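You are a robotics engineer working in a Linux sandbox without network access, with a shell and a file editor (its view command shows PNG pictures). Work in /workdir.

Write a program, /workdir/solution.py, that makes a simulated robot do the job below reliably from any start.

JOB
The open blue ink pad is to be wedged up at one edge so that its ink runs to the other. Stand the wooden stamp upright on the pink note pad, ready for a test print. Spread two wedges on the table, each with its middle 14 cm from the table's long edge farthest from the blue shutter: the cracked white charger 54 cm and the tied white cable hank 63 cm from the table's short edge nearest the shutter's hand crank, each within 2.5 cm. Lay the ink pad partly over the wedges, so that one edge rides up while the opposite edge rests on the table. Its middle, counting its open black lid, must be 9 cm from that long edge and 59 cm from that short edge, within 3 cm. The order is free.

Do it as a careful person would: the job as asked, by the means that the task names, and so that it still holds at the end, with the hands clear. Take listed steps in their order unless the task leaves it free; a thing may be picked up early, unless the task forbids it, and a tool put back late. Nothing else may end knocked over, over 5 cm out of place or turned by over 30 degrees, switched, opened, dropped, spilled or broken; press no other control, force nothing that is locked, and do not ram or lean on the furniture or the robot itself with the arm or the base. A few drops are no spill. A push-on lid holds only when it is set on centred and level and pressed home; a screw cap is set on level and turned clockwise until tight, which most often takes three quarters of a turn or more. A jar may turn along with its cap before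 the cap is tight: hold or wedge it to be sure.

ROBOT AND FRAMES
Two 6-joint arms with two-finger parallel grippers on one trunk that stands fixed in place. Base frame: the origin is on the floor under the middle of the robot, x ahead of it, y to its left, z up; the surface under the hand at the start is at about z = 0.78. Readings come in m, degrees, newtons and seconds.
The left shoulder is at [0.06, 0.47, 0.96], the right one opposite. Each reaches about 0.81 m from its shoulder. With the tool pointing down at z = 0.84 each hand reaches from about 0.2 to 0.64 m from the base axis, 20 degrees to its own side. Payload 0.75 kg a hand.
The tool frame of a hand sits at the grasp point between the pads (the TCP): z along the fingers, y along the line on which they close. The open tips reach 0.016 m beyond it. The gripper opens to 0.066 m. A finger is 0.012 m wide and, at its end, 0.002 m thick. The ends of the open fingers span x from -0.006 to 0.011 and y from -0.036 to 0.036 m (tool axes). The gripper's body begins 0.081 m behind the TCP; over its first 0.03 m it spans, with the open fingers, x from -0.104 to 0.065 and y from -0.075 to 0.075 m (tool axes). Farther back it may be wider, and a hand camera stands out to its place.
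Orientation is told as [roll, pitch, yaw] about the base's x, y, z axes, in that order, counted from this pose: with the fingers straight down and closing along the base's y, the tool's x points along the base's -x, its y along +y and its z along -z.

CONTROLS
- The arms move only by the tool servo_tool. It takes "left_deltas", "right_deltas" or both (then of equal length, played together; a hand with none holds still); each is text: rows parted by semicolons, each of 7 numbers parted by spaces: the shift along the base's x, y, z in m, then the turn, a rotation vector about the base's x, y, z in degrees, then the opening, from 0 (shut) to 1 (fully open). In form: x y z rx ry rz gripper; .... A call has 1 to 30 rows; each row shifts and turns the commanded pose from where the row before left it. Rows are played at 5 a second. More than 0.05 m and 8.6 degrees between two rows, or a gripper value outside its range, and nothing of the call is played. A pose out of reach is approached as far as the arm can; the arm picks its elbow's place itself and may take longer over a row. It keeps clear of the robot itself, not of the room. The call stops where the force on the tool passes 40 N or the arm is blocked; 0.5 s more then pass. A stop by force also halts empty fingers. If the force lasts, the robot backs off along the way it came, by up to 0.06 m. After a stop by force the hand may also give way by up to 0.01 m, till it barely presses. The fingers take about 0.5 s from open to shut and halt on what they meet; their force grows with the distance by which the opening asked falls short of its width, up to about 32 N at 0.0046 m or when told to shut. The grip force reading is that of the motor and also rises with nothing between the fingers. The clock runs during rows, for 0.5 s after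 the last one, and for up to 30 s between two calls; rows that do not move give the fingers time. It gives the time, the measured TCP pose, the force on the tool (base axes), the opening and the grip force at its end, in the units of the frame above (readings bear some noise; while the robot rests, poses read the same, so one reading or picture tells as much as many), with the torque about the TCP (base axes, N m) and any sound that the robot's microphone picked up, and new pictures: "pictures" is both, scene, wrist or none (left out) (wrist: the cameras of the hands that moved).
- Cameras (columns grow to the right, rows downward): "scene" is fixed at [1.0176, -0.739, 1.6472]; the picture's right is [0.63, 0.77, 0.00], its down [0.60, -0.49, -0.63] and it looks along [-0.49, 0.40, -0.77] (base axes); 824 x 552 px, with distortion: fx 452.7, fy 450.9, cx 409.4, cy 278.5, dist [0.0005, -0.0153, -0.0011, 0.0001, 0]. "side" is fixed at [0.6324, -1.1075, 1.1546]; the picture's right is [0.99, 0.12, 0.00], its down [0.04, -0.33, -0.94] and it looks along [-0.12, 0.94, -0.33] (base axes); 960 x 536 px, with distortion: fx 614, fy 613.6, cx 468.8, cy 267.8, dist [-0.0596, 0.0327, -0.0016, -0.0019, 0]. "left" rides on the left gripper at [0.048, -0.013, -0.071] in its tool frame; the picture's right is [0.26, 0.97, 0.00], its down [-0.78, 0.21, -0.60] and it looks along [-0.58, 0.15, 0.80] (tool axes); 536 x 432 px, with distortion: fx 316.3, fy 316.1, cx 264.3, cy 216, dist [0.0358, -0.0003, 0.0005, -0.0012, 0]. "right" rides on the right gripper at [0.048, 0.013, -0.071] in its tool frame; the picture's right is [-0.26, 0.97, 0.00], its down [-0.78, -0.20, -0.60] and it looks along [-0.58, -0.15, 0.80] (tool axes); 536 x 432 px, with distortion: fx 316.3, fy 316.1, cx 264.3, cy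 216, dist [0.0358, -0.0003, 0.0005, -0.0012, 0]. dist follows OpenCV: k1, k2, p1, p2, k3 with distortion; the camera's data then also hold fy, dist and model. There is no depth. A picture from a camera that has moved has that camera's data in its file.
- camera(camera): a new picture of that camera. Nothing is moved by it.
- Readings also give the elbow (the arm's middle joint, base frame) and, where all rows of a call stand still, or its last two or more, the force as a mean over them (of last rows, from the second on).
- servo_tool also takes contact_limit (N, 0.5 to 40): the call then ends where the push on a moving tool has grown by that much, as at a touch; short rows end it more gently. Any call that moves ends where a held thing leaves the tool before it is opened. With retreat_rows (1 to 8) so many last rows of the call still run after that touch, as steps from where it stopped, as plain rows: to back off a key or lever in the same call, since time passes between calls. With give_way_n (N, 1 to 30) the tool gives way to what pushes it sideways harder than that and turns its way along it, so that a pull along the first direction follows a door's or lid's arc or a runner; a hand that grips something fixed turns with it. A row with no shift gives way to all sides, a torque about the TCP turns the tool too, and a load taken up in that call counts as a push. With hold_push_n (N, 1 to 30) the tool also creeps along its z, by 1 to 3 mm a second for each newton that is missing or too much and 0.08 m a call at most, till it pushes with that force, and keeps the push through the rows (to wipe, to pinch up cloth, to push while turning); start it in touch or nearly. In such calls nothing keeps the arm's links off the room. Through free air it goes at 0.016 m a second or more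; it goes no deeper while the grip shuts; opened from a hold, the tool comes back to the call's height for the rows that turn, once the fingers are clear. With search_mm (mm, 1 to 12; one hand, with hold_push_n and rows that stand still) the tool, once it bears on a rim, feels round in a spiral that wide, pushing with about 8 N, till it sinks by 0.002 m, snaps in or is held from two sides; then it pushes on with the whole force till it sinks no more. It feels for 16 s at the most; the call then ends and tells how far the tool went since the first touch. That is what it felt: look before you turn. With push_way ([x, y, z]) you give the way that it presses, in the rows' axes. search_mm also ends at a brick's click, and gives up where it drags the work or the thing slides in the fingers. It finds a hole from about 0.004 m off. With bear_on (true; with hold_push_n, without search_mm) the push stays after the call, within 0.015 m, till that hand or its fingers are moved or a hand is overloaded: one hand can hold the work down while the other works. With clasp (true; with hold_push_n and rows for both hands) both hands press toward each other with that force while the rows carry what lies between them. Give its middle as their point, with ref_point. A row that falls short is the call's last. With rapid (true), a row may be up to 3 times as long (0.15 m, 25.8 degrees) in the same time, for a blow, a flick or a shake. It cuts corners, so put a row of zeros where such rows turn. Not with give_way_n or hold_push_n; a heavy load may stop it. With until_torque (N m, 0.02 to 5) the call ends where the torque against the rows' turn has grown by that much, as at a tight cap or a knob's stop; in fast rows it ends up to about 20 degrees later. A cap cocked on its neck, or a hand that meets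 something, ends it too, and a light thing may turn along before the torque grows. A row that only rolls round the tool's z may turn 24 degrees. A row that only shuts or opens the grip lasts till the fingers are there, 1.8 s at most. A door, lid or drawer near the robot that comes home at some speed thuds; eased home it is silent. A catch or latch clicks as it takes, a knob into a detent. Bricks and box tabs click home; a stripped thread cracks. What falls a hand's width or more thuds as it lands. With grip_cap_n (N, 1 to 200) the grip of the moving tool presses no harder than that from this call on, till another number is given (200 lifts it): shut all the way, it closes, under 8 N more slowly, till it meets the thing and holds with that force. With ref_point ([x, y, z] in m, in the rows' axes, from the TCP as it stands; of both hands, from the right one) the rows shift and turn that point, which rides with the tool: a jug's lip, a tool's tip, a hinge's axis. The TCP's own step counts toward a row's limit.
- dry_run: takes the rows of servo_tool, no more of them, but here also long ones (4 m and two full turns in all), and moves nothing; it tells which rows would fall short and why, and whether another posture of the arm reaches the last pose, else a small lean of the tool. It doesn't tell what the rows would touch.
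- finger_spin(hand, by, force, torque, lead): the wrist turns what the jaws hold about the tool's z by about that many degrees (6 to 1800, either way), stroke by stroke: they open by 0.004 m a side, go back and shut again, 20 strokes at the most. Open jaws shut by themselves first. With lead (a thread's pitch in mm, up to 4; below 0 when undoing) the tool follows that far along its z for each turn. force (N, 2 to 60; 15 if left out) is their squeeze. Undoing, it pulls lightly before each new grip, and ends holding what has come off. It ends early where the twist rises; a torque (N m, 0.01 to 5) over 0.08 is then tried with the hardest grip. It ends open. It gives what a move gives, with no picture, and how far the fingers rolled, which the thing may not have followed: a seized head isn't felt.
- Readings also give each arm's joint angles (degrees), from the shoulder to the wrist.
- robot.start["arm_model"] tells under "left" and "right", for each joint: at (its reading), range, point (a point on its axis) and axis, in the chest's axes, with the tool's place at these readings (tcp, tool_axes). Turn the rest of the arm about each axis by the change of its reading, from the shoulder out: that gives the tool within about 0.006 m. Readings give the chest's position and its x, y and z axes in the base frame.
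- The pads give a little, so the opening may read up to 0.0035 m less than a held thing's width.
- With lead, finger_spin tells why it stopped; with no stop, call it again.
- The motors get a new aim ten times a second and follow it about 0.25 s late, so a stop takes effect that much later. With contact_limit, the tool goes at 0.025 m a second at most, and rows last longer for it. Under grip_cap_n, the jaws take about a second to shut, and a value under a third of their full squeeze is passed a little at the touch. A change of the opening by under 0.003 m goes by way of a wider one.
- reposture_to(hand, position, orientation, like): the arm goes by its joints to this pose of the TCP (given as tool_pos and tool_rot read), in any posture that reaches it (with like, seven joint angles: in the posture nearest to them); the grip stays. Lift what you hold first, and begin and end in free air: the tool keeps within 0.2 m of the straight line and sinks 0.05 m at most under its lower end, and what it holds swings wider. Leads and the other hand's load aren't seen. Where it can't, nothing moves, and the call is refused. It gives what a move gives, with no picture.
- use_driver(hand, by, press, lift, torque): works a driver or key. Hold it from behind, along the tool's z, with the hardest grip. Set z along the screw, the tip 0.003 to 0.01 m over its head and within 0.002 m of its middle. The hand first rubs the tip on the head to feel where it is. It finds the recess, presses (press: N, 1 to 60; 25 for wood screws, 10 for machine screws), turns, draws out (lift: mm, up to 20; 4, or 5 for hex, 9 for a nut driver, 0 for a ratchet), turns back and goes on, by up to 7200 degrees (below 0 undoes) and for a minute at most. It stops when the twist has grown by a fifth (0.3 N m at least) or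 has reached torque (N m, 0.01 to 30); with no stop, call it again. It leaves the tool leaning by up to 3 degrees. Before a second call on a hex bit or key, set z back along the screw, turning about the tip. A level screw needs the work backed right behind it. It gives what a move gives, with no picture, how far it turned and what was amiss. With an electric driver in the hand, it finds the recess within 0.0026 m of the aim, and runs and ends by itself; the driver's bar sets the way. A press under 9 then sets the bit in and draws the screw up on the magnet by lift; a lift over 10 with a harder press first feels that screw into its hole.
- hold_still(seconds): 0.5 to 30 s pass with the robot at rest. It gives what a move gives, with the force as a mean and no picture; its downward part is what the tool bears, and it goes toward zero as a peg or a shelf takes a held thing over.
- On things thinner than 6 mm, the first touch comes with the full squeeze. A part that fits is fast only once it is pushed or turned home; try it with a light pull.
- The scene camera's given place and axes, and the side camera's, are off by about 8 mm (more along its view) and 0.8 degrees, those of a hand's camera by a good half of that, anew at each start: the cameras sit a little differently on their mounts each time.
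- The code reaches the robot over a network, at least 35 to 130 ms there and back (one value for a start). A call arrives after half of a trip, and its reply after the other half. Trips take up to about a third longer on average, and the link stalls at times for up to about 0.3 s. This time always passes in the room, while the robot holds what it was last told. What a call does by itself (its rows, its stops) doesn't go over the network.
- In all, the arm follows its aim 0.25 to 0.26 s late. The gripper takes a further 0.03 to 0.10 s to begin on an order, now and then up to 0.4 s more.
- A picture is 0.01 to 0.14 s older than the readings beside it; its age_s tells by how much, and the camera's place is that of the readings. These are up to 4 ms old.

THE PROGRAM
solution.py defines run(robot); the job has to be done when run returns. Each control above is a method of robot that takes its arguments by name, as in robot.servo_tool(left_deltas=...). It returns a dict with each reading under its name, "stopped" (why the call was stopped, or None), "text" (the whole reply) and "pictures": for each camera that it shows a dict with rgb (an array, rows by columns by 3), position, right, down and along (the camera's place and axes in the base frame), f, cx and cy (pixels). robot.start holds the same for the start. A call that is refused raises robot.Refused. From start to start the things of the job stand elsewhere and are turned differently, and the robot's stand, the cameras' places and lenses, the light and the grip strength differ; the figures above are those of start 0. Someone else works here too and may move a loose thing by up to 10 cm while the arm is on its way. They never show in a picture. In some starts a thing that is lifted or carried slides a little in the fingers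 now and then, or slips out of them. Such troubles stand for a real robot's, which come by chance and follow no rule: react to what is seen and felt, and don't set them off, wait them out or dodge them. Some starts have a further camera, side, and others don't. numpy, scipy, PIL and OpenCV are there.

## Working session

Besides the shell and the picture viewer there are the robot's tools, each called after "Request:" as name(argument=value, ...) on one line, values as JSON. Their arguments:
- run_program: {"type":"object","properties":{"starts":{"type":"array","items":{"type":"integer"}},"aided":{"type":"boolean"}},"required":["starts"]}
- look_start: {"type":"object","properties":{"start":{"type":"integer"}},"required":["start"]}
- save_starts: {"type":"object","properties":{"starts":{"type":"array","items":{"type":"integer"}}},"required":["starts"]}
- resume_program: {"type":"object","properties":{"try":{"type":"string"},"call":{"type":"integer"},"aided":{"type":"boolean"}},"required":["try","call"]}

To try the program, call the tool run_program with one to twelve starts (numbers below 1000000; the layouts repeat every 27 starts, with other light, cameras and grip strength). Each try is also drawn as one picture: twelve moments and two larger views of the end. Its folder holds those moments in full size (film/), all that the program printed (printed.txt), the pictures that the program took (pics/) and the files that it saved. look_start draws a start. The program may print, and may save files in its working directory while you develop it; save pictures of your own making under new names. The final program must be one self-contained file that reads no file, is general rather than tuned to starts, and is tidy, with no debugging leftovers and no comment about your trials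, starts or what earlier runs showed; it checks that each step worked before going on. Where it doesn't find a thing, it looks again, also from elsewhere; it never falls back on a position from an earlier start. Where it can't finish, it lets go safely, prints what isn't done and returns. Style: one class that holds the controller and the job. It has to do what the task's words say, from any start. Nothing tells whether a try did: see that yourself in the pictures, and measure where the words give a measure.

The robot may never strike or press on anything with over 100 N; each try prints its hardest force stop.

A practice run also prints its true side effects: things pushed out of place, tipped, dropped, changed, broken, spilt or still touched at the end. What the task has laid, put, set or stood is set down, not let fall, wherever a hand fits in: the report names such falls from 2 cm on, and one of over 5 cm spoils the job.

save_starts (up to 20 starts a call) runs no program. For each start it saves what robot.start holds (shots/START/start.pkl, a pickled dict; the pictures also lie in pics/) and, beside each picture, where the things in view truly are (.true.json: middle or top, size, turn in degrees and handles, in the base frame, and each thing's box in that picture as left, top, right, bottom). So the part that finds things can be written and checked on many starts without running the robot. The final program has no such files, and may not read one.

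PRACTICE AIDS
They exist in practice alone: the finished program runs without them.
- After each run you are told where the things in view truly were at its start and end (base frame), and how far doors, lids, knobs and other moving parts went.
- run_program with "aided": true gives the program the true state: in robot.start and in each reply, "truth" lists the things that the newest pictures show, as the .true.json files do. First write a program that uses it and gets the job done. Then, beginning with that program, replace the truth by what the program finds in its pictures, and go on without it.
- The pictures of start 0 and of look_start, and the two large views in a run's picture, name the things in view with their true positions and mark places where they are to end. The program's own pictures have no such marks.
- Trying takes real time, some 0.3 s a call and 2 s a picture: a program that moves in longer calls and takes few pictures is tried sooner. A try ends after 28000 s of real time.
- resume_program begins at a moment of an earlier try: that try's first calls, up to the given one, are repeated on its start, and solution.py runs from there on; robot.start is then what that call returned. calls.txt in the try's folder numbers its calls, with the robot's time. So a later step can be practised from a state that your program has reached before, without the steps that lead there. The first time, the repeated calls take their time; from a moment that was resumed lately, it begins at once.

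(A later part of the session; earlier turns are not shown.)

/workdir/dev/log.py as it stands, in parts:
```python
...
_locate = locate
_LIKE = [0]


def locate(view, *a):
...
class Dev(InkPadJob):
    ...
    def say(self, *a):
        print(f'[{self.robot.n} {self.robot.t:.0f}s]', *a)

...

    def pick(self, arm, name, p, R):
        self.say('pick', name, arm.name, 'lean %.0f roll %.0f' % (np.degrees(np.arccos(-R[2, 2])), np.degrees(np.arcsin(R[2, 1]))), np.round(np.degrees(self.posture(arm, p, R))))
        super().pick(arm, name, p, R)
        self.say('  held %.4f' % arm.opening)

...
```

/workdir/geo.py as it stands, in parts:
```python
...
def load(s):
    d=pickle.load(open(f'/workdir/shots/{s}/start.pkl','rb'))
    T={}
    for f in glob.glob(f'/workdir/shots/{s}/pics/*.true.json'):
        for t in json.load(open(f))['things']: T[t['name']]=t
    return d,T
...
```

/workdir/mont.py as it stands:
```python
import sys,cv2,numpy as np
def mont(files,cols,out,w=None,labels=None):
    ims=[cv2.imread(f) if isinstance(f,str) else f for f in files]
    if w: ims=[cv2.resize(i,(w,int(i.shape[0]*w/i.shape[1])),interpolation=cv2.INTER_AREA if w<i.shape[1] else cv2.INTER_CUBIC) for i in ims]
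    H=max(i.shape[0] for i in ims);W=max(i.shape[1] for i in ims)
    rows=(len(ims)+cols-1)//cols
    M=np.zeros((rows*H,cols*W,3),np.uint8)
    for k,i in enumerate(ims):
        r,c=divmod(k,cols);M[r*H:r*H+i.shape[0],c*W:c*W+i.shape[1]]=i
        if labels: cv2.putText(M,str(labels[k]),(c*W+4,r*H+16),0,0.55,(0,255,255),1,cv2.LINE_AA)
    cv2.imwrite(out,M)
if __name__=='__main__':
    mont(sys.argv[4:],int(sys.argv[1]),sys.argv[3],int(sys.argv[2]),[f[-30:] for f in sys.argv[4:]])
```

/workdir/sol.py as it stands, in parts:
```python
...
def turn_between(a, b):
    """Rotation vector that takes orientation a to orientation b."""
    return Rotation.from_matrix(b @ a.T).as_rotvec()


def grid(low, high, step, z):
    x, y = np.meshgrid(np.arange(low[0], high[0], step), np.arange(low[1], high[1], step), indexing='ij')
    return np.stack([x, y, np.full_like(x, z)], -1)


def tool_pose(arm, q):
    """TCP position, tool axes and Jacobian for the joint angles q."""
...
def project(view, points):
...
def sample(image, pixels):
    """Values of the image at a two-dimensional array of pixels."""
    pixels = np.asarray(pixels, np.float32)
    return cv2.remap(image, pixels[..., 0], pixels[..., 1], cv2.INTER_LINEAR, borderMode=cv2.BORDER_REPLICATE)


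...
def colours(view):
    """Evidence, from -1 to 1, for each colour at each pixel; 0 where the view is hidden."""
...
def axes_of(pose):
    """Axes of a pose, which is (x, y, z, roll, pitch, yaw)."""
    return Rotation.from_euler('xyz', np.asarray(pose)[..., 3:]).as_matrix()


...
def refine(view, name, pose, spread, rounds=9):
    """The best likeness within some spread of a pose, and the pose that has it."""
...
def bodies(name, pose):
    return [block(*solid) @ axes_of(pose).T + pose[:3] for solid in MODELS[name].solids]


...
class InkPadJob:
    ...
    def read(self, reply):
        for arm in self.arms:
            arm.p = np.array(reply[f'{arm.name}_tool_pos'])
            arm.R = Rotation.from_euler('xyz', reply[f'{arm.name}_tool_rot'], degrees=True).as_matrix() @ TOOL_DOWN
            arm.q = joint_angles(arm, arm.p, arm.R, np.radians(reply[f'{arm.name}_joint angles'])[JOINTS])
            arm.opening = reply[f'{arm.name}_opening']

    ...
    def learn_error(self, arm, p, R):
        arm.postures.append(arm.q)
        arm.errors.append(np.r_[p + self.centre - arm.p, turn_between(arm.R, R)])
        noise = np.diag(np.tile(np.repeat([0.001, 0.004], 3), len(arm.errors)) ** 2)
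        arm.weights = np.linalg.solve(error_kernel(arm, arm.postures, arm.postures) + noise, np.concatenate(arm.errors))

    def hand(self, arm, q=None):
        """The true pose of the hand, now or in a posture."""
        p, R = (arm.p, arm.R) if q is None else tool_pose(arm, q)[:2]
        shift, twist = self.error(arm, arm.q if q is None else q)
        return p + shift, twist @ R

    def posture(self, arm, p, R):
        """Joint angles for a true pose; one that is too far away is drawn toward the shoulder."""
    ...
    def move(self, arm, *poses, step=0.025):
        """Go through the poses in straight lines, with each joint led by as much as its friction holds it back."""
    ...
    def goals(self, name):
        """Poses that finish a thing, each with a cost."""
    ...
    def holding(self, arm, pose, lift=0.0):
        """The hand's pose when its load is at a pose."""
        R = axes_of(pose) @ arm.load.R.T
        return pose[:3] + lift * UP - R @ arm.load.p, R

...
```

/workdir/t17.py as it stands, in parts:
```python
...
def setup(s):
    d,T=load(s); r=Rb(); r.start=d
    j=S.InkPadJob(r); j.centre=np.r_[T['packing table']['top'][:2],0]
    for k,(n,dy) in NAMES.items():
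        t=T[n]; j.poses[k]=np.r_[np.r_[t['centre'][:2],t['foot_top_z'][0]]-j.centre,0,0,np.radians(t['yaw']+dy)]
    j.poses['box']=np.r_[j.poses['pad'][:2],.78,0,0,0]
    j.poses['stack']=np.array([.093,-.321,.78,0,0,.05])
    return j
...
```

Request:
run_program(starts=[7], aided=true)

```text
start 7: the program ran to its end; ended at 413 s after 150 calls; force stops 0; side effects: none; picture: runs/009_start7/film.png
truly, at the start (base frame, m): rubber stamp middle [0.475, -0.358, 0.819], turned -94.0 degrees; sticky notes middle [0.441, -0.126, 0.785], turned 106.0 degrees; cracked wall charger middle [0.513, -0.241, 0.793], turned 85.0 degrees; packing table top [0.63, 0.05, 0.78], turned -90.0 degrees; tied cable hank middle [0.519, 0.02, 0.788], turned -90.0 degrees; ink pad middle [0.45, 0.295, 0.849], turned 0.0 degrees; seal label middle [0.657, -0.232, 0.899], turned 94.0 degrees; seal end of the sealed speaker box marked f middle [0.661, -0.232, 0.903], turned to 90.0 degrees (shut 0.0, open 90.0); flap of the sealed speaker box marked f middle [0.658, -0.231, 0.874], turned to -0.0 degrees (shut 0.0, open 70.0); seal end of the loosely sealed speaker box middle [0.657, -0.321, 0.907], turned to 22.0 degrees (shut 0.0, open 90.0); seal label middle [0.655, -0.321, 0.899], turned 95.0 degrees; seal label middle [0.657, -0.229, 0.837], turned 97.0 degrees; flap of the loosely sealed speaker box middle [0.657, -0.322, 0.874], turned to -0.0 degrees (shut 0.0, open 70.0); flap of the unsealed speaker box middle [0.45, 0.23, 0.812], turned to 0.0 degrees (shut 0.0, open 70.0); flap of the sealed speaker box marked d middle [0.659, -0.23, 0.812], turned to 0.0 degrees (shut 0.0, open 70.0); seal label middle [0.657, -0.319, 0.837], turned 96.0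 degrees
truly, at the end (base frame, m): rubber stamp middle [0.442, -0.126, 0.829], turned -70.0 degrees; sticky notes middle [0.441, -0.126, 0.785], turned 106.0 degrees; cracked wall charger middle [0.399, 0.121, 0.793], turned -2.0 degrees; packing table top [0.63, 0.05, 0.78], turned -90.0 degrees; tied cable hank middle [0.384, 0.031, 0.788], turned 90.0 degrees; ink pad middle [0.45, 0.295, 0.849], turned 0.0 degrees; unsealed speaker box middle [0.45, 0.295, 0.811], turned 0.0 degrees; flap of the unsealed speaker box middle [0.45, 0.23, 0.812], turned to 0.0 degrees (shut 0.0, open 70.0)
truly, parts that move: seal end of the sealed speaker box marked f turns from 0 (shut) to 90 (open) degrees: 90 at the start, 90 to 90 on the way, 90 at the end; flap of the sealed speaker box marked f turns from 0 (shut) to 70 (open) degrees: -0 at the start, -0 to -0 on the way, -0 at the end; seal end of the loosely sealed speaker box turns from 0 (shut) to 90 (open) degrees: 22 at the start, 22 to 22 on the way, 22 at the end; flap of the loosely sealed speaker box turns from 0 (shut) to 70 (open) degrees: -0 at the start, -0 to -0 on the way, -0 at the end; flap of the unsealed speaker box turns from 0 (shut) to 70 (open) degrees: 0 at the start, 0 to 0 on the way, 0 at the end; flap of the sealed speaker box marked d turns from 0 (shut) to 70 (open) degrees: 0 at the start, 0 to 0 on the way, 0 at the end; curled stray label end turns from 0 (shut) to 90 (open) degrees: -64 at the start, -64 to -64 on the way, -64 at the end; second strip of backing paper turns from 0 (shut) to 100 (open) degrees: -4 at the start, -4 to -4 on the way, -4 at the end
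0 39 r0 p0 y86 | err -3 -2 -0 y180 tilt0; hank -112 -32 8 r0 p0 y-180 | err -1 -2 -0 y-180 tilt0 undone ['hank', 'stamp', 'pad']
[77 224s]   spot hand hank 0.76 -111 -33 8 r0 p0 y0 | err -0 -3 -0 y0 tilt0 loc 0.94
[77 224s] pick hank left lean 33 roll 0 [ 54.  60.  48. -36.  56.  66.]
[79 230s]   spot hand hank 0.54 -111 -31 8 r0 p0 y179 | err 0 -1 -0 y179 tilt0 loc 0.88
[85 240s]   held 0.0170
[85 240s] put hank -247 -20 8 r0 p0 y0 
[92 262s]   let go from 0.0170 F [6.2, -4.9, 2.8]
[97 274s]   spot hand hank 0.80 -256 -3 8 r0 p0 y179 | err -1 -2 -0 y0 tilt0 loc 0.91
[99 280s] survey pad -182 245 69 r0 p0 y1 | err -2 -0 -0 y1 tilt0; stamp -158 -410 39 r0 p0 y86 | err -3 -2 -0 y180 tilt0; hank -256 -3 8 r0 p0 y179 | err -1 -2 -0 y0 tilt0 undone ['hank', 'stamp', 'pad']
[103 296s]   spot hand hank 0.83 -256 -1 8 r0 p0 y178 | err -1 -0 -0 y-1 tilt0 loc 0.90
[103 296s] pick hank right lean 15 roll 7 [61. 53. 55. -8. 59. 68.]
[105 303s]   spot hand hank 0.62 -255 -2 8 r0 p0 y178 | err -0 -1 -0 y-1 tilt0 loc 0.84
[110 314s]   held 0.0179
[110 314s] put hank -247 -20 8 r0 p0 y-180 
[115 321s]   let go from 0.0179 F [-4.9, -9.7, 7.4]
[120 330s]   spot hand hank 0.84 -247 -19 8 r0 p0 y-0 | err -1 -0 -0 y180 tilt0 loc 0.92
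[122 337s] survey pad -182 245 69 r0 p0 y1 | err -2 -0 -0 y1 tilt0; stamp -158 -410 39 r0 p0 y86 | err -3 -2 -0 y180 tilt0 undone ['stamp', 'pad']
[124 348s]   spot hand notes 1.00 -189 -178 5 r-0 p0 y107 | err -0 -2 -0 y1 tilt0 loc 0.95
[126 354s]   spot hand stamp 0.91 -155 -410 39 r0 p0 y-88 | err 0 -2 -0 y6 tilt0 loc 0.91
[126 354s] pick stamp right lean 0 roll 0 [ 14.  26.  98.   2.  56. -16.]
[128 360s]   spot hand stamp 0.93 -155 -410 39 r0 p0 y-97 | err -0 -2 -0 y-3 tilt0 loc 0.91
[134 371s]   held 0.0266
[134 371s] put stamp -189 -178 49 r-0 p0 y-73 
[137 377s]   let go from 0.0266 F [6.0, 7.5, 11.6]
[142 386s]   spot hand stamp 0.93 -186 -178 49 r0 p0 y-70 | err 2 -2 -0 y0 tilt0 loc 0.95
[144 392s] survey pad -182 245 69 r0 p0 y1 | err -2 -0 -0 y1 tilt0 undone ['pad']
[146 400s]   spot hand charger 0.70 -231 72 13 r0 p0 y-88 | err 0 1 -0 y4 tilt0 loc 0.90
[146 400s]   spot hand hank 0.70 -247 -21 8 r0 p0 y1 | err -1 -2 -0 y-179 tilt0 loc 0.90
[148 407s]   spot hand pad 0.94 -178 243 59 r-4 p-1 y-0 | err 2 -2 -10 y-0 tilt0 loc 0.95
Looking again, because the left hand cannot move the pad from where it is.
[150 413s] survey pad -178 243 59 r-4 p-1 y-0 | err 2 -2 -10 y-0 tilt0 undone ['pad']
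Not done: pad.
cpu 110 s, robot 413 s, calls 150
```

```bash
cd /workdir; cat runs/009_start7/printed.txt | cut -c1-330; ls runs/009_start7/pics
```

```text
[4 7s] survey pad -182 245 69 r0 p0 y1 | err -2 -0 -0 y1 tilt0; notes -190 -178 5 r0 p0 y-163 | err -1 -2 -0 y91 tilt0; stamp -158 -410 39 r0 p0 y86 | err -3 -2 -0 y180 tilt0; charger -118 -291 13 r0 p0 y-4 | err -1 0 -0 y1 tilt0; hank -112 -32 8 r0 p0 y-180 | err -1 -2 -0 y-180 tilt0 undone ['charger', 'hank', 'stamp', 'pad']
[8 27s]   spot hand charger 0.86 -120 -292 13 r0 p0 y-2 | err -3 -1 -0 y3 tilt0 loc 0.96
[8 27s] pick charger right lean 27 roll -7 [ 36.  32.  99. -35.  36.  64.]
[10 34s]   spot hand charger 0.53 -117 -293 13 r-0 p0 y176 | err -0 -2 -0 y-179 tilt0 loc 0.76
Looking again, because the charger has moved.
[10 34s]   let go from 0.0658 F [1.3, 2.3, 6.3]
[13 41s] survey pad -182 245 69 r0 p0 y1 | err -2 -0 -0 y1 tilt0; stamp -158 -410 39 r0 p0 y86 | err -3 -2 -0 y180 tilt0; charger -118 -291 13 r0 p0 y-4 | err -1 0 -0 y1 tilt0; hank -112 -32 8 r0 p0 y-180 | err -1 -2 -0 y-180 tilt0 undone ['charger', 'hank', 'stamp', 'pad']
[17 58s]   spot hand charger 0.85 -119 -291 13 r0 p0 y-1 | err -2 -0 -0 y4 tilt0 loc 0.96
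[17 58s] pick charger right lean 27 roll -7 [ 35.  32. 100. -35.  36.  63.]
[19 64s]   spot hand charger 0.52 -117 -292 13 r0 p0 y176 | err -0 -1 -0 y-179 tilt0 loc 0.76
Looking again, because the charger has moved.
[19 64s]   let go from 0.0658 F [1.2, 2.5, 4.6]
[22 71s] survey pad -182 245 69 r0 p0 y1 | err -2 -0 -0 y1 tilt0; stamp -158 -410 39 r0 p0 y86 | err -3 -2 -0 y180 tilt0; charger -118 -291 13 r0 p0 y-4 | err -1 0 -0 y1 tilt0; hank -112 -32 8 r0 p0 y-180 | err -1 -2 -0 y-180 tilt0 undone ['charger', 'hank', 'stamp', 'pad']
[26 88s]   spot hand charger 0.84 -119 -292 13 r0 p0 y-2 | err -2 -1 -0 y3 tilt0 loc 0.96
[26 88s] pick charger right lean 27 roll -7 [ 35.  32. 100. -35.  37.  64.]
[28 94s]   spot hand charger 0.46 -115 -292 13 r0 p0 y164 | err 2 -1 -0 y169 tilt0 loc 0.74
Looking again, because the charger has moved.
[28 94s]   let go from 0.0658 F [2.5, 2.6, 5.4]
[31 102s] survey pad -182 245 69 r0 p0 y1 | err -2 -0 -0 y1 tilt0; stamp -158 -410 39 r0 p0 y86 | err -3 -2 -0 y180 tilt0; charger -118 -291 13 r0 p0 y-4 | err -1 0 -0 y1 tilt0; hank -112 -32 8 r0 p0 y-180 | err -1 -2 -0 y-180 tilt0 undone ['charger', 'hank', 'stamp', 'pad']
[35 118s]   spot hand charger 0.84 -119 -291 13 r0 p0 y0 | err -2 0 -0 y5 tilt0 loc 0.96
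[35 118s] pick charger right lean 27 roll -7 [ 35.  32. 100. -35.  35.  62.]
[37 124s]   spot hand charger 0.52 -124 -292 13 r0 p0 y175 | err -7 -1 -0 y-180 tilt0 loc 0.75
[41 132s]   held 0.0467
[41 132s] put charger -232 70 13 r0 p0 y90 
[46 143s]   let go from 0.0457 F [-10.8, -19.5, 2.3]
[50 152s]   spot hand charger 0.82 -314 -83 13 r0 p0 y-89 | err 0 -1 0 y3 tilt0 loc 0.90
[52 158s] survey pad -182 245 69 r0 p0 y1 | err -2 -0 -0 y1 tilt0; stamp -158 -410 39 r0 p0 y86 | err -3 -2 -0 y180 tilt0; charger -314 -83 13 r0 p0 y-89 | err 0 -1 0 y3 tilt0; hank -112 -32 8 r0 p0 y-180 | err -1 -2 -0 y-180 tilt0 undone ['charger', 'hank', 'stamp', 'pad']
[56 175s]   spot hand charger 0.79 -315 -83 13 r0 p0 y-90 | err -1 -1 -0 y2 tilt0 loc 0.87
[56 175s] pick charger left lean 0 roll 0 [ 64.  52.  58.  -4.  69. -28.]
[58 180s]   spot hand charger 0.78 -314 -83 13 r-0 p0 y-89 | err -0 -1 -0 y3 tilt0 loc 0.89
[62 188s]   held 0.0451
[62 188s] put charger -232 70 13 r0 p0 y-90 
[67 196s]   let go from 0.0453 F [-1.4, 1.4, 11.0]
[71 204s]   spot hand charger 0.72 -232 69 13 r-0 p0 y-91 | err -1 -2 -0 y1 tilt0 loc 0.95
[73 210s] survey pad -182 245 69 r0 p0 y1 | err -2 -0 -0 y1 tilt0; stamp -158 -410 39 r0 p0 y86 | err -3 -2 -0 y180 tilt0; hank -112 -32 8 r0 p0 y-180 | err -1 -2 -0 y-180 tilt0 undone ['hank', 'stamp', 'pad']
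[77 224s]   spot hand hank 0.76 -111 -33 8 r0 p0 y0 | err -0 -3 -0 y0 tilt0 loc 0.94
[77 224s] pick hank left lean 33 roll 0 [ 54.  60.  48. -36.  56.  66.]
[79 230s]   spot hand hank 0.54 -111 -31 8 r0 p0 y179 | err 0 -1 -0 y179 tilt0 loc 0.88
[85 240s]   held 0.0170
[85 240s] put hank -247 -20 8 r0 p0 y0 
[92 262s]   let go from 0.0170 F [6.2, -4.9, 2.8]
[97 274s]   spot hand hank 0.80 -256 -3 8 r0 p0 y179 | err -1 -2 -0 y0 tilt0 loc 0.91
[99 280s] survey pad -182 245 69 r0 p0 y1 | err -2 -0 -0 y1 tilt0; stamp -158 -410 39 r0 p0 y86 | err -3 -2 -0 y180 tilt0; hank -256 -3 8 r0 p0 y179 | err -1 -2 -0 y0 tilt0 undone ['hank', 'stamp', 'pad']
[103 296s]   spot hand hank 0.83 -256 -1 8 r0 p0 y178 | err -1 -0 -0 y-1 tilt0 loc 0.90
[103 296s] pick hank right lean 15 roll 7 [61. 53. 55. -8. 59. 68.]
[105 303s]   spot hand hank 0.62 -255 -2 8 r0 p0 y178 | err -0 -1 -0 y-1 tilt0 loc 0.84
[110 314s]   held 0.0179
[110 314s] put hank -247 -20 8 r0 p0 y-180 
[115 321s]   let go from 0.0179 F [-4.9, -9.7, 7.4]
[120 330s]   spot hand hank 0.84 -247 -19 8 r0 p0 y-0 | err -1 -0 -0 y180 tilt0 loc 0.92
[122 337s] survey pad -182 245 69 r0 p0 y1 | err -2 -0 -0 y1 tilt0; stamp -158 -410 39 r0 p0 y86 | err -3 -2 -0 y180 tilt0 undone ['stamp', 'pad']
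[124 348s]   spot hand notes 1.00 -189 -178 5 r-0 p0 y107 | err -0 -2 -0 y1 tilt0 loc 0.95
[126 354s]   spot hand stamp 0.91 -155 -410 39 r0 p0 y-88 | err 0 -2 -0 y6 tilt0 loc 0.91
[126 354s] pick stamp right lean 0 roll 0 [ 14.  26.  98.   2.  56. -16.]
[128 360s]   spot hand stamp 0.93 -155 -410 39 r0 p0 y-97 | err -0 -2 -0 y-3 tilt0 loc 0.91
[134 371s]   held 0.0266
[134 371s] put stamp -189 -178 49 r-0 p0 y-73 
[137 377s]   let go from 0.0266 F [6.0, 7.5, 11.6]
[142 386s]   spot hand stamp 0.93 -186 -178 49 r0 p0 y-70 | err 2 -2 -0 y0 tilt0 loc 0.95
[144 392s] survey pad -182 245 69 r0 p0 y1 | err -2 -0 -0 y1 tilt0 undone ['pad']
[146 400s]   spot hand charger 0.70 -231 72 13 r0 p0 y-88 | err 0 1 -0 y4 tilt0 loc 0.90
[146 400s]   spot hand hank 0.70 -247 -21 8 r0 p0 y1 | err -1 -2 -0 y-179 tilt0 loc 0.90
[148 407s]   spot hand pad 0.94 -178 243 59 r-4 p-1 y-0 | err 2 -2 -10 y-0 tilt0 loc 0.95
Looking again, because the left hand cannot move the pad from where it is.
[150 413s] survey pad -178 243 59 r-4 p-1 y-0 | err 2 -2 -10 y-0 tilt0 undone ['pad']
Not done: pad.
cpu 110 s, robot 413 s, calls 150
000_left.json
000_left.png
000_right.json
000_right.png
000_scene.json
000_scene.png
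000_side.json
000_side.png
004_scene.json
004_scene.png
005_scene.json
005_scene.png
008_right.json
008_right.png
011_right.json
011_right.png
014_right.json
014_right.png
018_scene.json
018_scene.png
021_right.json
021_right.png
024_right.json
024_right.png
027_right.json
027_right.png
031_scene.json
031_scene.png
034_right.json
034_right.png
037_right.json
037_right.png
040_right.json
040_right.png
044_scene.json
044_scene.png
047_right.json
047_right.png
049_right.json
049_right.png
052_right.json
052_right.png
068_right.json
068_right.png
071_scene.json
071_scene.png
074_left.json
074_left.png
076_left.json
076_left.png
079_left.json
079_left.png
094_left.json
094_left.png
096_scene.json
096_scene.png
098_left.json
098_left.png
101_left.json
101_left.png
103_left.json
103_left.png
124_left.json
124_left.png
127_scene.json
127_scene.png
129_right.json
129_right.png
131_right.json
131_right.png
134_right.json
134_right.png
151_right.json
151_right.png
153_scene.json
153_scene.png
155_right.json
155_right.png
157_right.json
157_right.png
160_right.json
160_right.png
175_right.json
175_right.png
177_scene.json
177_scene.png
179_left.json
179_left.png
181_left.json
181_left.png
184_scene.json
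184_scene.png
```

View /workdir/runs/009_start7/film.png

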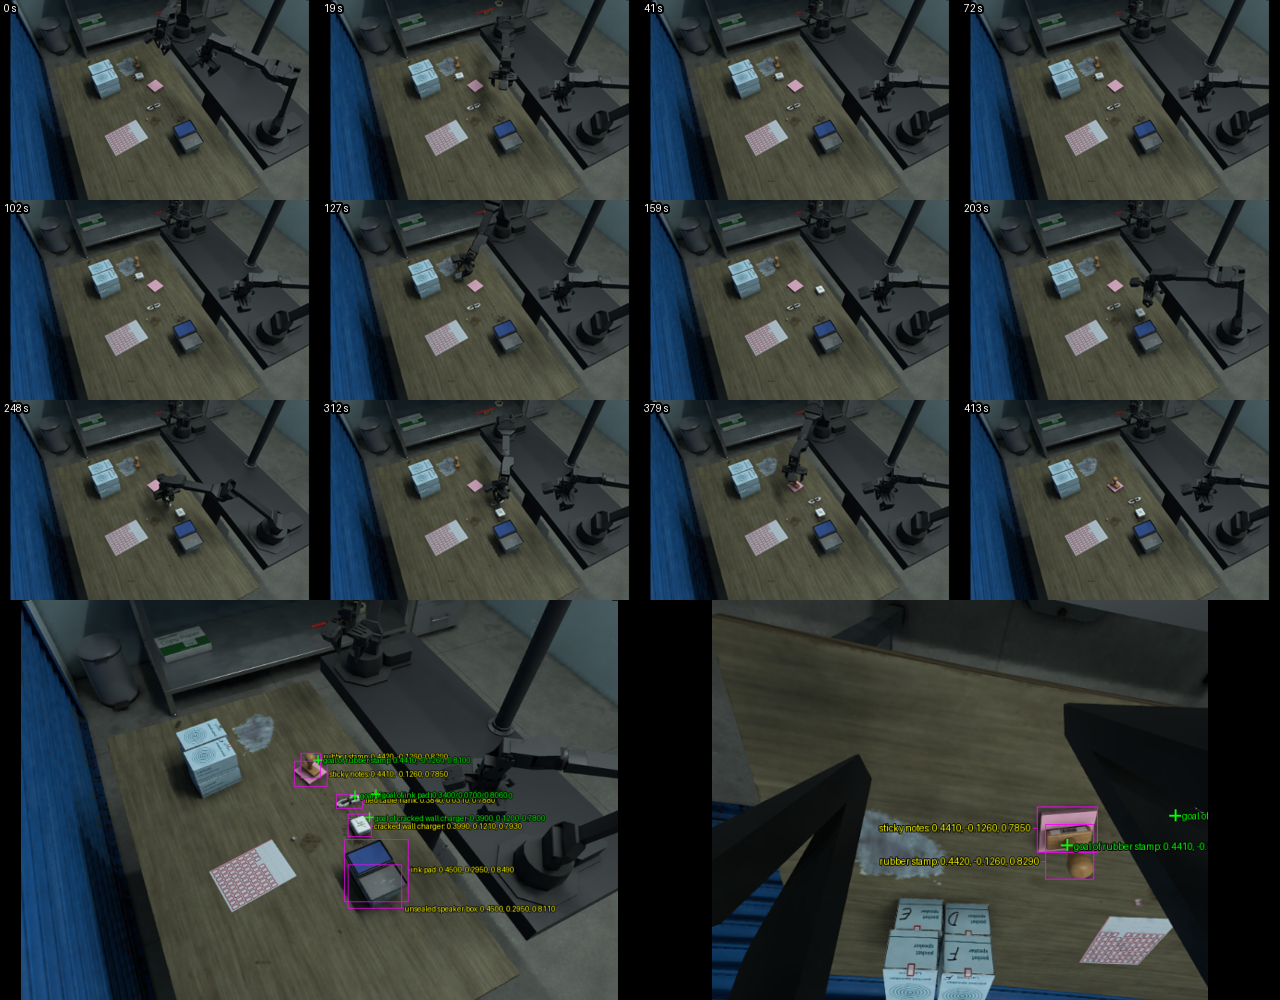

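```bash
cd /workdir; sed -n 36,52p runs/009_start7/calls.txt; ls runs/009_start7/film; python3 mont.py 3 1600 v/m.png runs/009_start7/pics/{011,014,052,068,103,124}_*.png
```

```text
36 122.9 s servo_tool
37 123.8 s servo_tool
38 126.5 s servo_tool
39 128.8 s servo_tool
40 130.7 s servo_tool
41 132.2 s servo_tool
42 136.7 s servo_tool
43 138.6 s servo_tool
44 139.7 s servo_tool
45 140.8 s servo_tool
46 142.7 s servo_tool
47 144.6 s servo_tool
48 146.5 s servo_tool
49 150.7 s servo_tool
50 151.6 s servo_tool
51 158.3 s servo_tool
52 158.5 s camera
00_0s.png
01_19s.png
02_41s.png
03_72s.png
04_102s.png
05_127s.png
06_159s.png
07_203s.png
08_248s.png
09_312s.png
10_379s.png
11_413s.png
```

View /workdir/v/m.png

```text
read_image /workdir/v/m.png failed: ret.returncode=1, ret.stderr=b'convert: the picture is 4800x2578 pixels; each side may be at most 4096\n'
```

```bash
cd /workdir; python3 mont.py 3 536 v/m.png runs/009_start7/pics/{011,014,052,068,103,124}_*.png; python3 - <<'E'
import pickle,numpy as np, sol as S
np.set_printoptions(precision=3,suppress=True,linewidth=150)
D=pickle.load(open('runs/009_start7/records.pkl','rb'))
for r in D['records']:
    print(r['n'],r['arm'],r['hand'][0],np.degrees(r['q']).round(0),'%.2f'%r['like'],((r['hand'][0]+D['centre']-r['read'][0])*1000).round(0),np.degrees(S.turn_between(r['read'][1],r['hand'][1])).round(1))
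E
```

```text
6 right [-0.281 -0.026  0.902] [60. 54. 33. -0. 94. -0.] 0.92 [ 9. -1.  0.] [-0.9 -1.6  1.2]
8 right [-0.155 -0.308  0.916] [26. 25. 82.  2. 73.  1.] 0.96 [10. -2.  0.] [-1.7 -1.   1.8]
10 right [-0.175 -0.281  0.862] [ 40.  21. 106. -34.  43.  66.] 0.76 [11.  2.  3.] [-1.7 -0.8  1.9]
15 right [-0.284 -0.02   0.901] [60. 57. 29.  2. 96.  1.] 0.91 [ 9. -1.  0.] [-0.8 -1.6  1.2]
17 right [-0.16  -0.31   0.918] [26. 24. 84.  2. 72.  1.] 0.96 [10. -2.  0.] [-1.7 -1.   1.9]
19 right [-0.174 -0.284  0.859] [ 40.  21. 106. -34.  42.  64.] 0.76 [11.  2.  3.] [-1.7 -0.8  1.8]
24 right [-0.287 -0.022  0.9  ] [60. 55. 32.  2. 94.  2.] 0.91 [ 9. -1. -0.] [-0.8 -1.6  1.3]
26 right [-0.16  -0.308  0.919] [27. 24. 84.  3. 72.  1.] 0.96 [10. -2.  0.] [-1.7 -1.   1.9]
28 right [-0.172 -0.283  0.858] [ 40.  22. 106. -34.  42.  65.] 0.74 [11.  3.  3.] [-1.7 -0.8  1.7]
33 right [-0.284 -0.024  0.903] [59. 55. 31.  2. 95.  1.] 0.91 [ 9. -1.  0.] [-0.8 -1.6  1.2]
35 right [-0.16  -0.311  0.916] [26. 24. 84.  3. 72.  1.] 0.96 [10. -2.  0.] [-1.7 -1.   1.9]
37 right [-0.173 -0.284  0.859] [ 40.  21. 106. -34.  42.  63.] 0.75 [11.  3.  3.] [-1.7 -0.9  1.7]
50 right [-0.301 -0.055  0.936] [ 60.  59.  23.   1. 115.  72.] 0.90 [ 9. -2. -0.] [-1.  -1.5  1. ]
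54 left [-0.255  0.104  0.916] [45. 22. 88.  0. 70. -0.] 0.95 [8. 1. 3.] [-2.7  3.3  3.7]
56 left [-0.334 -0.039  0.909] [65. 36. 65. -4. 78. -0.] 0.87 [9. 3. 3.] [-1.7  4.   3.4]
58 left [-0.315 -0.063  0.867] [ 63.  44.  59.  -3.  75. -29.] 0.89 [10.  2.  4.] [-1.5  4.2  3.5]
71 left [-0.262  0.098  0.917] [49. 22. 88. -7. 70.  2.] 0.95 [8. 2. 2.] [-2.7  3.4  3.8]
75 left [-0.273  0.017  0.905] [56. 33. 71. -5. 76.  0.] 0.92 [9. 3. 3.] [-2.3  3.7  3.5]
77 left [-0.159  0.015  0.911] [46. 56. 29. -4. 96. -1.] 0.94 [10.  3.  3.] [-2.9  3.5  2.2]
79 left [-0.162 -0.031  0.846] [ 59.  49.  61. -39.  57.  72.] 0.88 [13. 11. -4.] [-2.7  3.2  3.8]
97 left [-0.274  0.012  0.917] [57. 35. 66. -6. 82. -0.] 0.91 [9. 3. 3.] [-2.3  3.8  3.3]
101 right [-0.269 -0.058  0.905] [56. 46. 48.  2. 87.  2.] 0.91 [ 9. -1.  0.] [-0.9 -1.6  1.5]
103 right [-0.281 -0.041  0.913] [58. 48. 43.  2. 89.  2.] 0.90 [ 9. -1. -0.] [-0.9 -1.6  1.4]
105 right [-0.285 -0.012  0.86 ] [ 64.  45.  60. -10.  64.  71.] 0.84 [9. 0. 1.] [-1.2 -1.9  1.7]
120 right [-0.27  -0.056  0.92 ] [56. 46. 45.  4. 90.  1.] 0.92 [ 9. -1. -0.] [-0.9 -1.6  1.4]
124 right [-0.226 -0.209  0.917] [41. 25. 82.  3. 73.  1.] 0.95 [10. -1.  0.] [-1.3 -1.3  1.9]
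126 right [-0.201 -0.422  0.949] [ 14.   8. 102.   2.  71.   1.] 0.91 [10. -2.  1.] [-1.8 -0.6  1.8]
128 right [-0.166 -0.415  0.9  ] [ 14.  18.  98.   3.  65. -17.] 0.91 [10. -2.  0.] [-1.7 -0.6  2.1]
142 right [-0.221 -0.206  0.958] [42. 24. 77.  1. 80.  2.] 0.95 [10. -2.  0.] [-1.4 -1.4  1.7]
146 left [-0.31   0.057  0.924] [56. 22. 86. -5. 72.  0.] 0.90 [8. 3. 2.] [-2.2  3.7  3.7]
148 left [-0.222  0.258  0.976] [27.  7. 98. -5. 74.  0.] 0.95 [ 7. -0.  1.] [-3.7  2.4  3.5]
```

View /workdir/v/m.png

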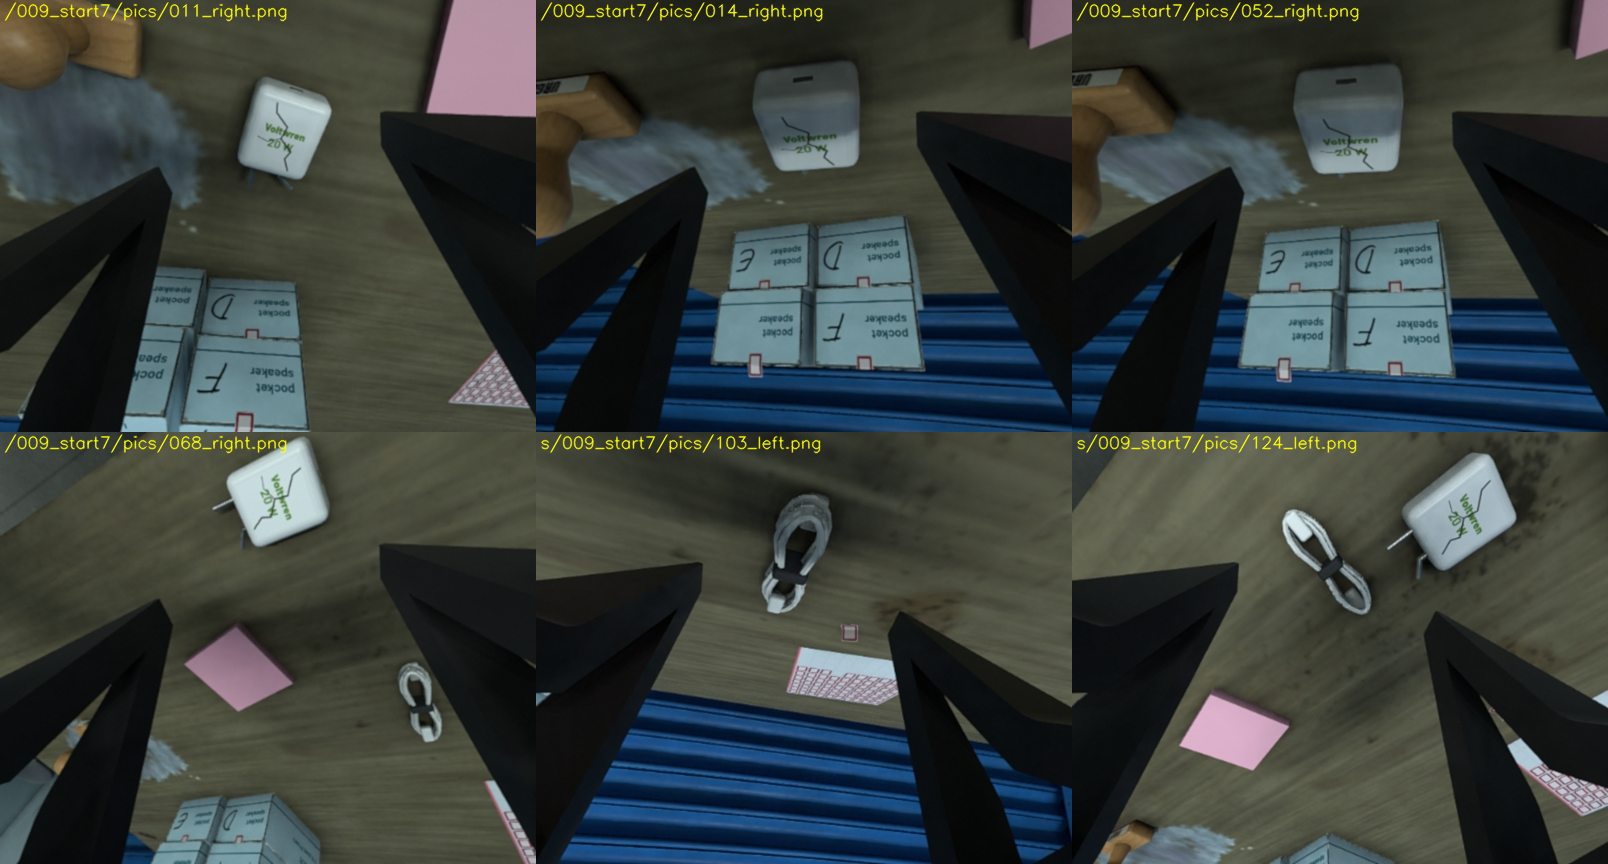

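```bash
cd /workdir; python3 - <<'E'
import re
s=open('dev/log.py').read()
s=s.replace("""    def pick(self, arm, name, p, R):""","""    def move(self, arm, *poses, **k):
        super().move(arm, *poses, **k)
        p, R = self.hand(arm)
        e, a = 1000 * (p - poses[-1][0]), np.degrees(turn_between(poses[-1][1], R))
        if VERBOSE or np.linalg.norm(e) > 14 or np.linalg.norm(a) > 4:
            self.say('    move', arm.name, np.round(1000 * poses[-1][0]), 'err', np.round(e), np.round(a, 1), 'q', np.round(np.degrees(arm.q)),
                     'want', np.round(np.degrees(self.posture(arm, *poses[-1]))), 'F', self.robot.last.get(arm.name + '_ft_force'), 'o %.4f' % arm.opening)
            if np.linalg.norm(e) > 30:
                print(self.robot.last['text'])

    def pick(self, arm, name, p, R):""")
s=s.replace("_LIKE = [0]\n","_LIKE = [0]\nVERBOSE = False\n",1)
open('dev/log.py','w').write(s)
E
cat > t18.py <<'E'
import pickle,numpy as np, sol as S, t17
np.set_printoptions(precision=3,suppress=True,linewidth=150)
D=pickle.load(open('runs/009_start7/records.pkl','rb'))
j=t17.setup(7); arm=j.arms[1]
for r in D['records']:
    if r['arm']=='right' and r['n']<=37:
        arm.q=r['q']; arm.p,arm.R=r['read']; j.learn_error(arm,*r['hand']); last=r
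j.poses=last['poses']; print(j.poses['charger'])
print(np.degrees(arm.limits).T)
import copy
j.poses['charger']=np.array([-.119,-.291,.78,0,0,0])
plan=j.plan('charger',j.goals('charger'),[arm]); print(plan.goal)
p,R=plan.pick
pose=np.array([-.124,-.292,.78,0,0,np.radians(175)])
arm.q=j.posture(arm,p,R); arm.p,arm.R=S.tool_pose(arm,arm.q)[:2]
origin=pose[:3]
points=np.concatenate(S.bodies('charger',pose))
arm.load=S.SimpleNamespace(name='charger',points=(points-p)@R,p=(origin-p)@R,R=R.T@S.axes_of(pose))
pp,RR=j.holding(arm,plan.goal,.018); q=j.posture(arm,pp,RR); print(pp,RR[:,2],np.degrees(q),j.hand(arm,q)[0])
E
python3 t18.py
```

```text
[-0.119 -0.291  0.78   0.     0.     0.006]
[[-175. -104.    2. -175. -105. -175.]
 [ 175.   70.  178.  175.  126.  175.]]
[-0.232  0.07   0.78   0.     0.     1.571]
[-0.229  0.077  0.824] [-0.077 -0.45  -0.89 ] [ 62.548  64.993  31.074  -7.249 109.724 145.883] [-0.312 -0.081  0.824]
```

```bash
cd /workdir; python3 - <<'E'
import pickle,numpy as np, sol as S, cv2
np.set_printoptions(precision=3,suppress=True,linewidth=150)
D=pickle.load(open('runs/009_start7/records.pkl','rb'))
r=D['records'][-1]
v=S.SimpleNamespace(R=r['R'],C=r['C'],rgb=r['rgb'].astype(np.float32),f=r['f'],c=r['c'],dist=r['dist'],memo={})
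print(S.refine(v,'pad',r['poses']['pad'],(.004,.004,0,0,0,.05)))
im=cv2.resize(r['rgb'][...,::-1],None,fx=2,fy=2,interpolation=cv2.INTER_CUBIC)
ev=S.colours(v)['felt']; ev=cv2.resize(((ev+1)*127).astype(np.uint8),None,fx=2,fy=2)
cv2.imwrite('v/m.png',np.hstack([(255*(im/255.)**.7).astype(np.uint8),cv2.cvtColor(ev,cv2.COLOR_GRAY2BGR)]))
E
```

```text
(np.float32(0.8736342), array([-0.181,  0.245,  0.841,  0.   ,  0.   ,  0.003]))
```

View /workdir/v/m.png

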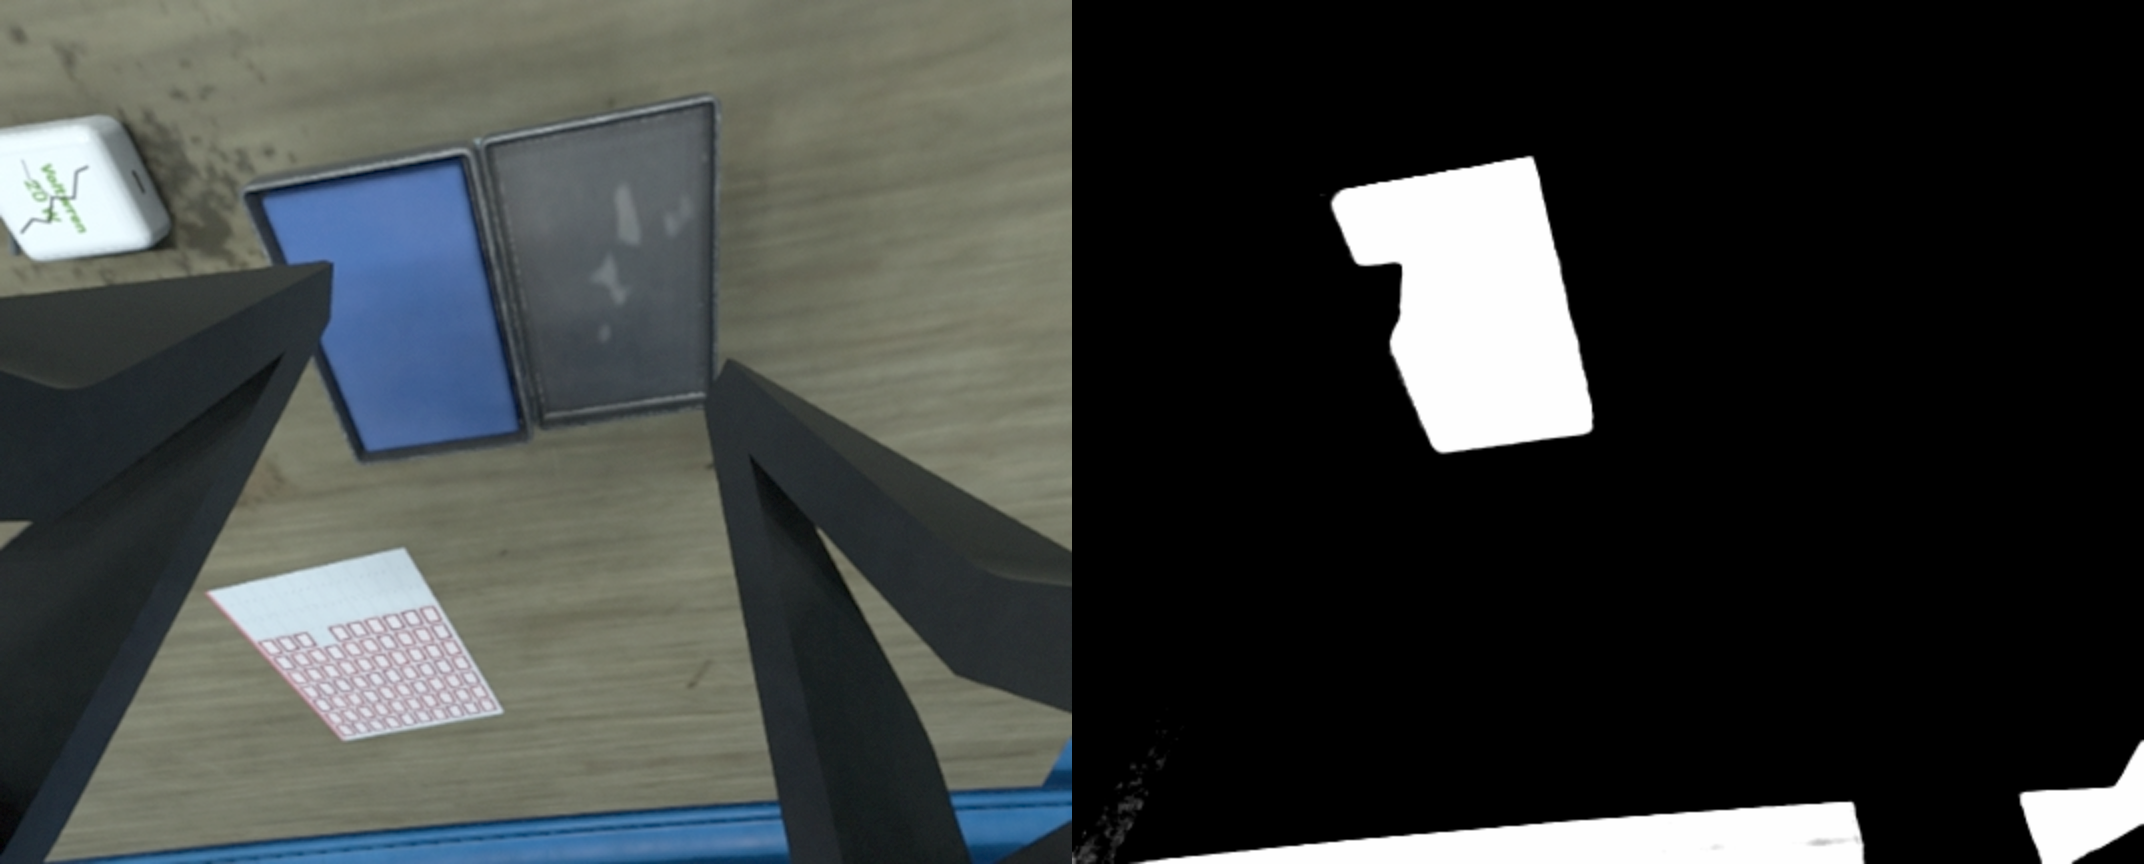

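```bash
cd /workdir; python3 - <<'E'
import pickle,numpy as np, sol as S, cv2
np.set_printoptions(precision=4,suppress=True,linewidth=150)
D=pickle.load(open('runs/009_start7/records.pkl','rb'))
r=D['records'][-1]
v=S.SimpleNamespace(R=r['R'],C=r['C'],rgb=r['rgb'].astype(np.float32),f=r['f'],c=r['c'],dist=r['dist'],memo={})
g=S.grid((-.25,.16),(-.11,.33),.00025,.841+.014)
px=S.project(v,g)
for name,ev in (('felt',S.sample(S.colours(v)['felt'],px)>0),('blue',S.sample(v.rgb[...,2]-v.rgb[...,0],px)>35)):
    pts=g[ev][:,:2].astype(np.float32)
    print(name,cv2.minAreaRect(pts*1000))
im=S.sample(v.rgb,px)
cv2.imwrite('v/m.png',cv2.resize((255*(im[...,::-1]/255.)**.6).astype(np.uint8),None,fx=1.5,fy=1.5))
E
```

```text
felt ((-181.0, 207.5), (66.5, 103.5), 90.0)
blue ((-180.75, 207.5), (101.5, 63.0), 0.0)
```

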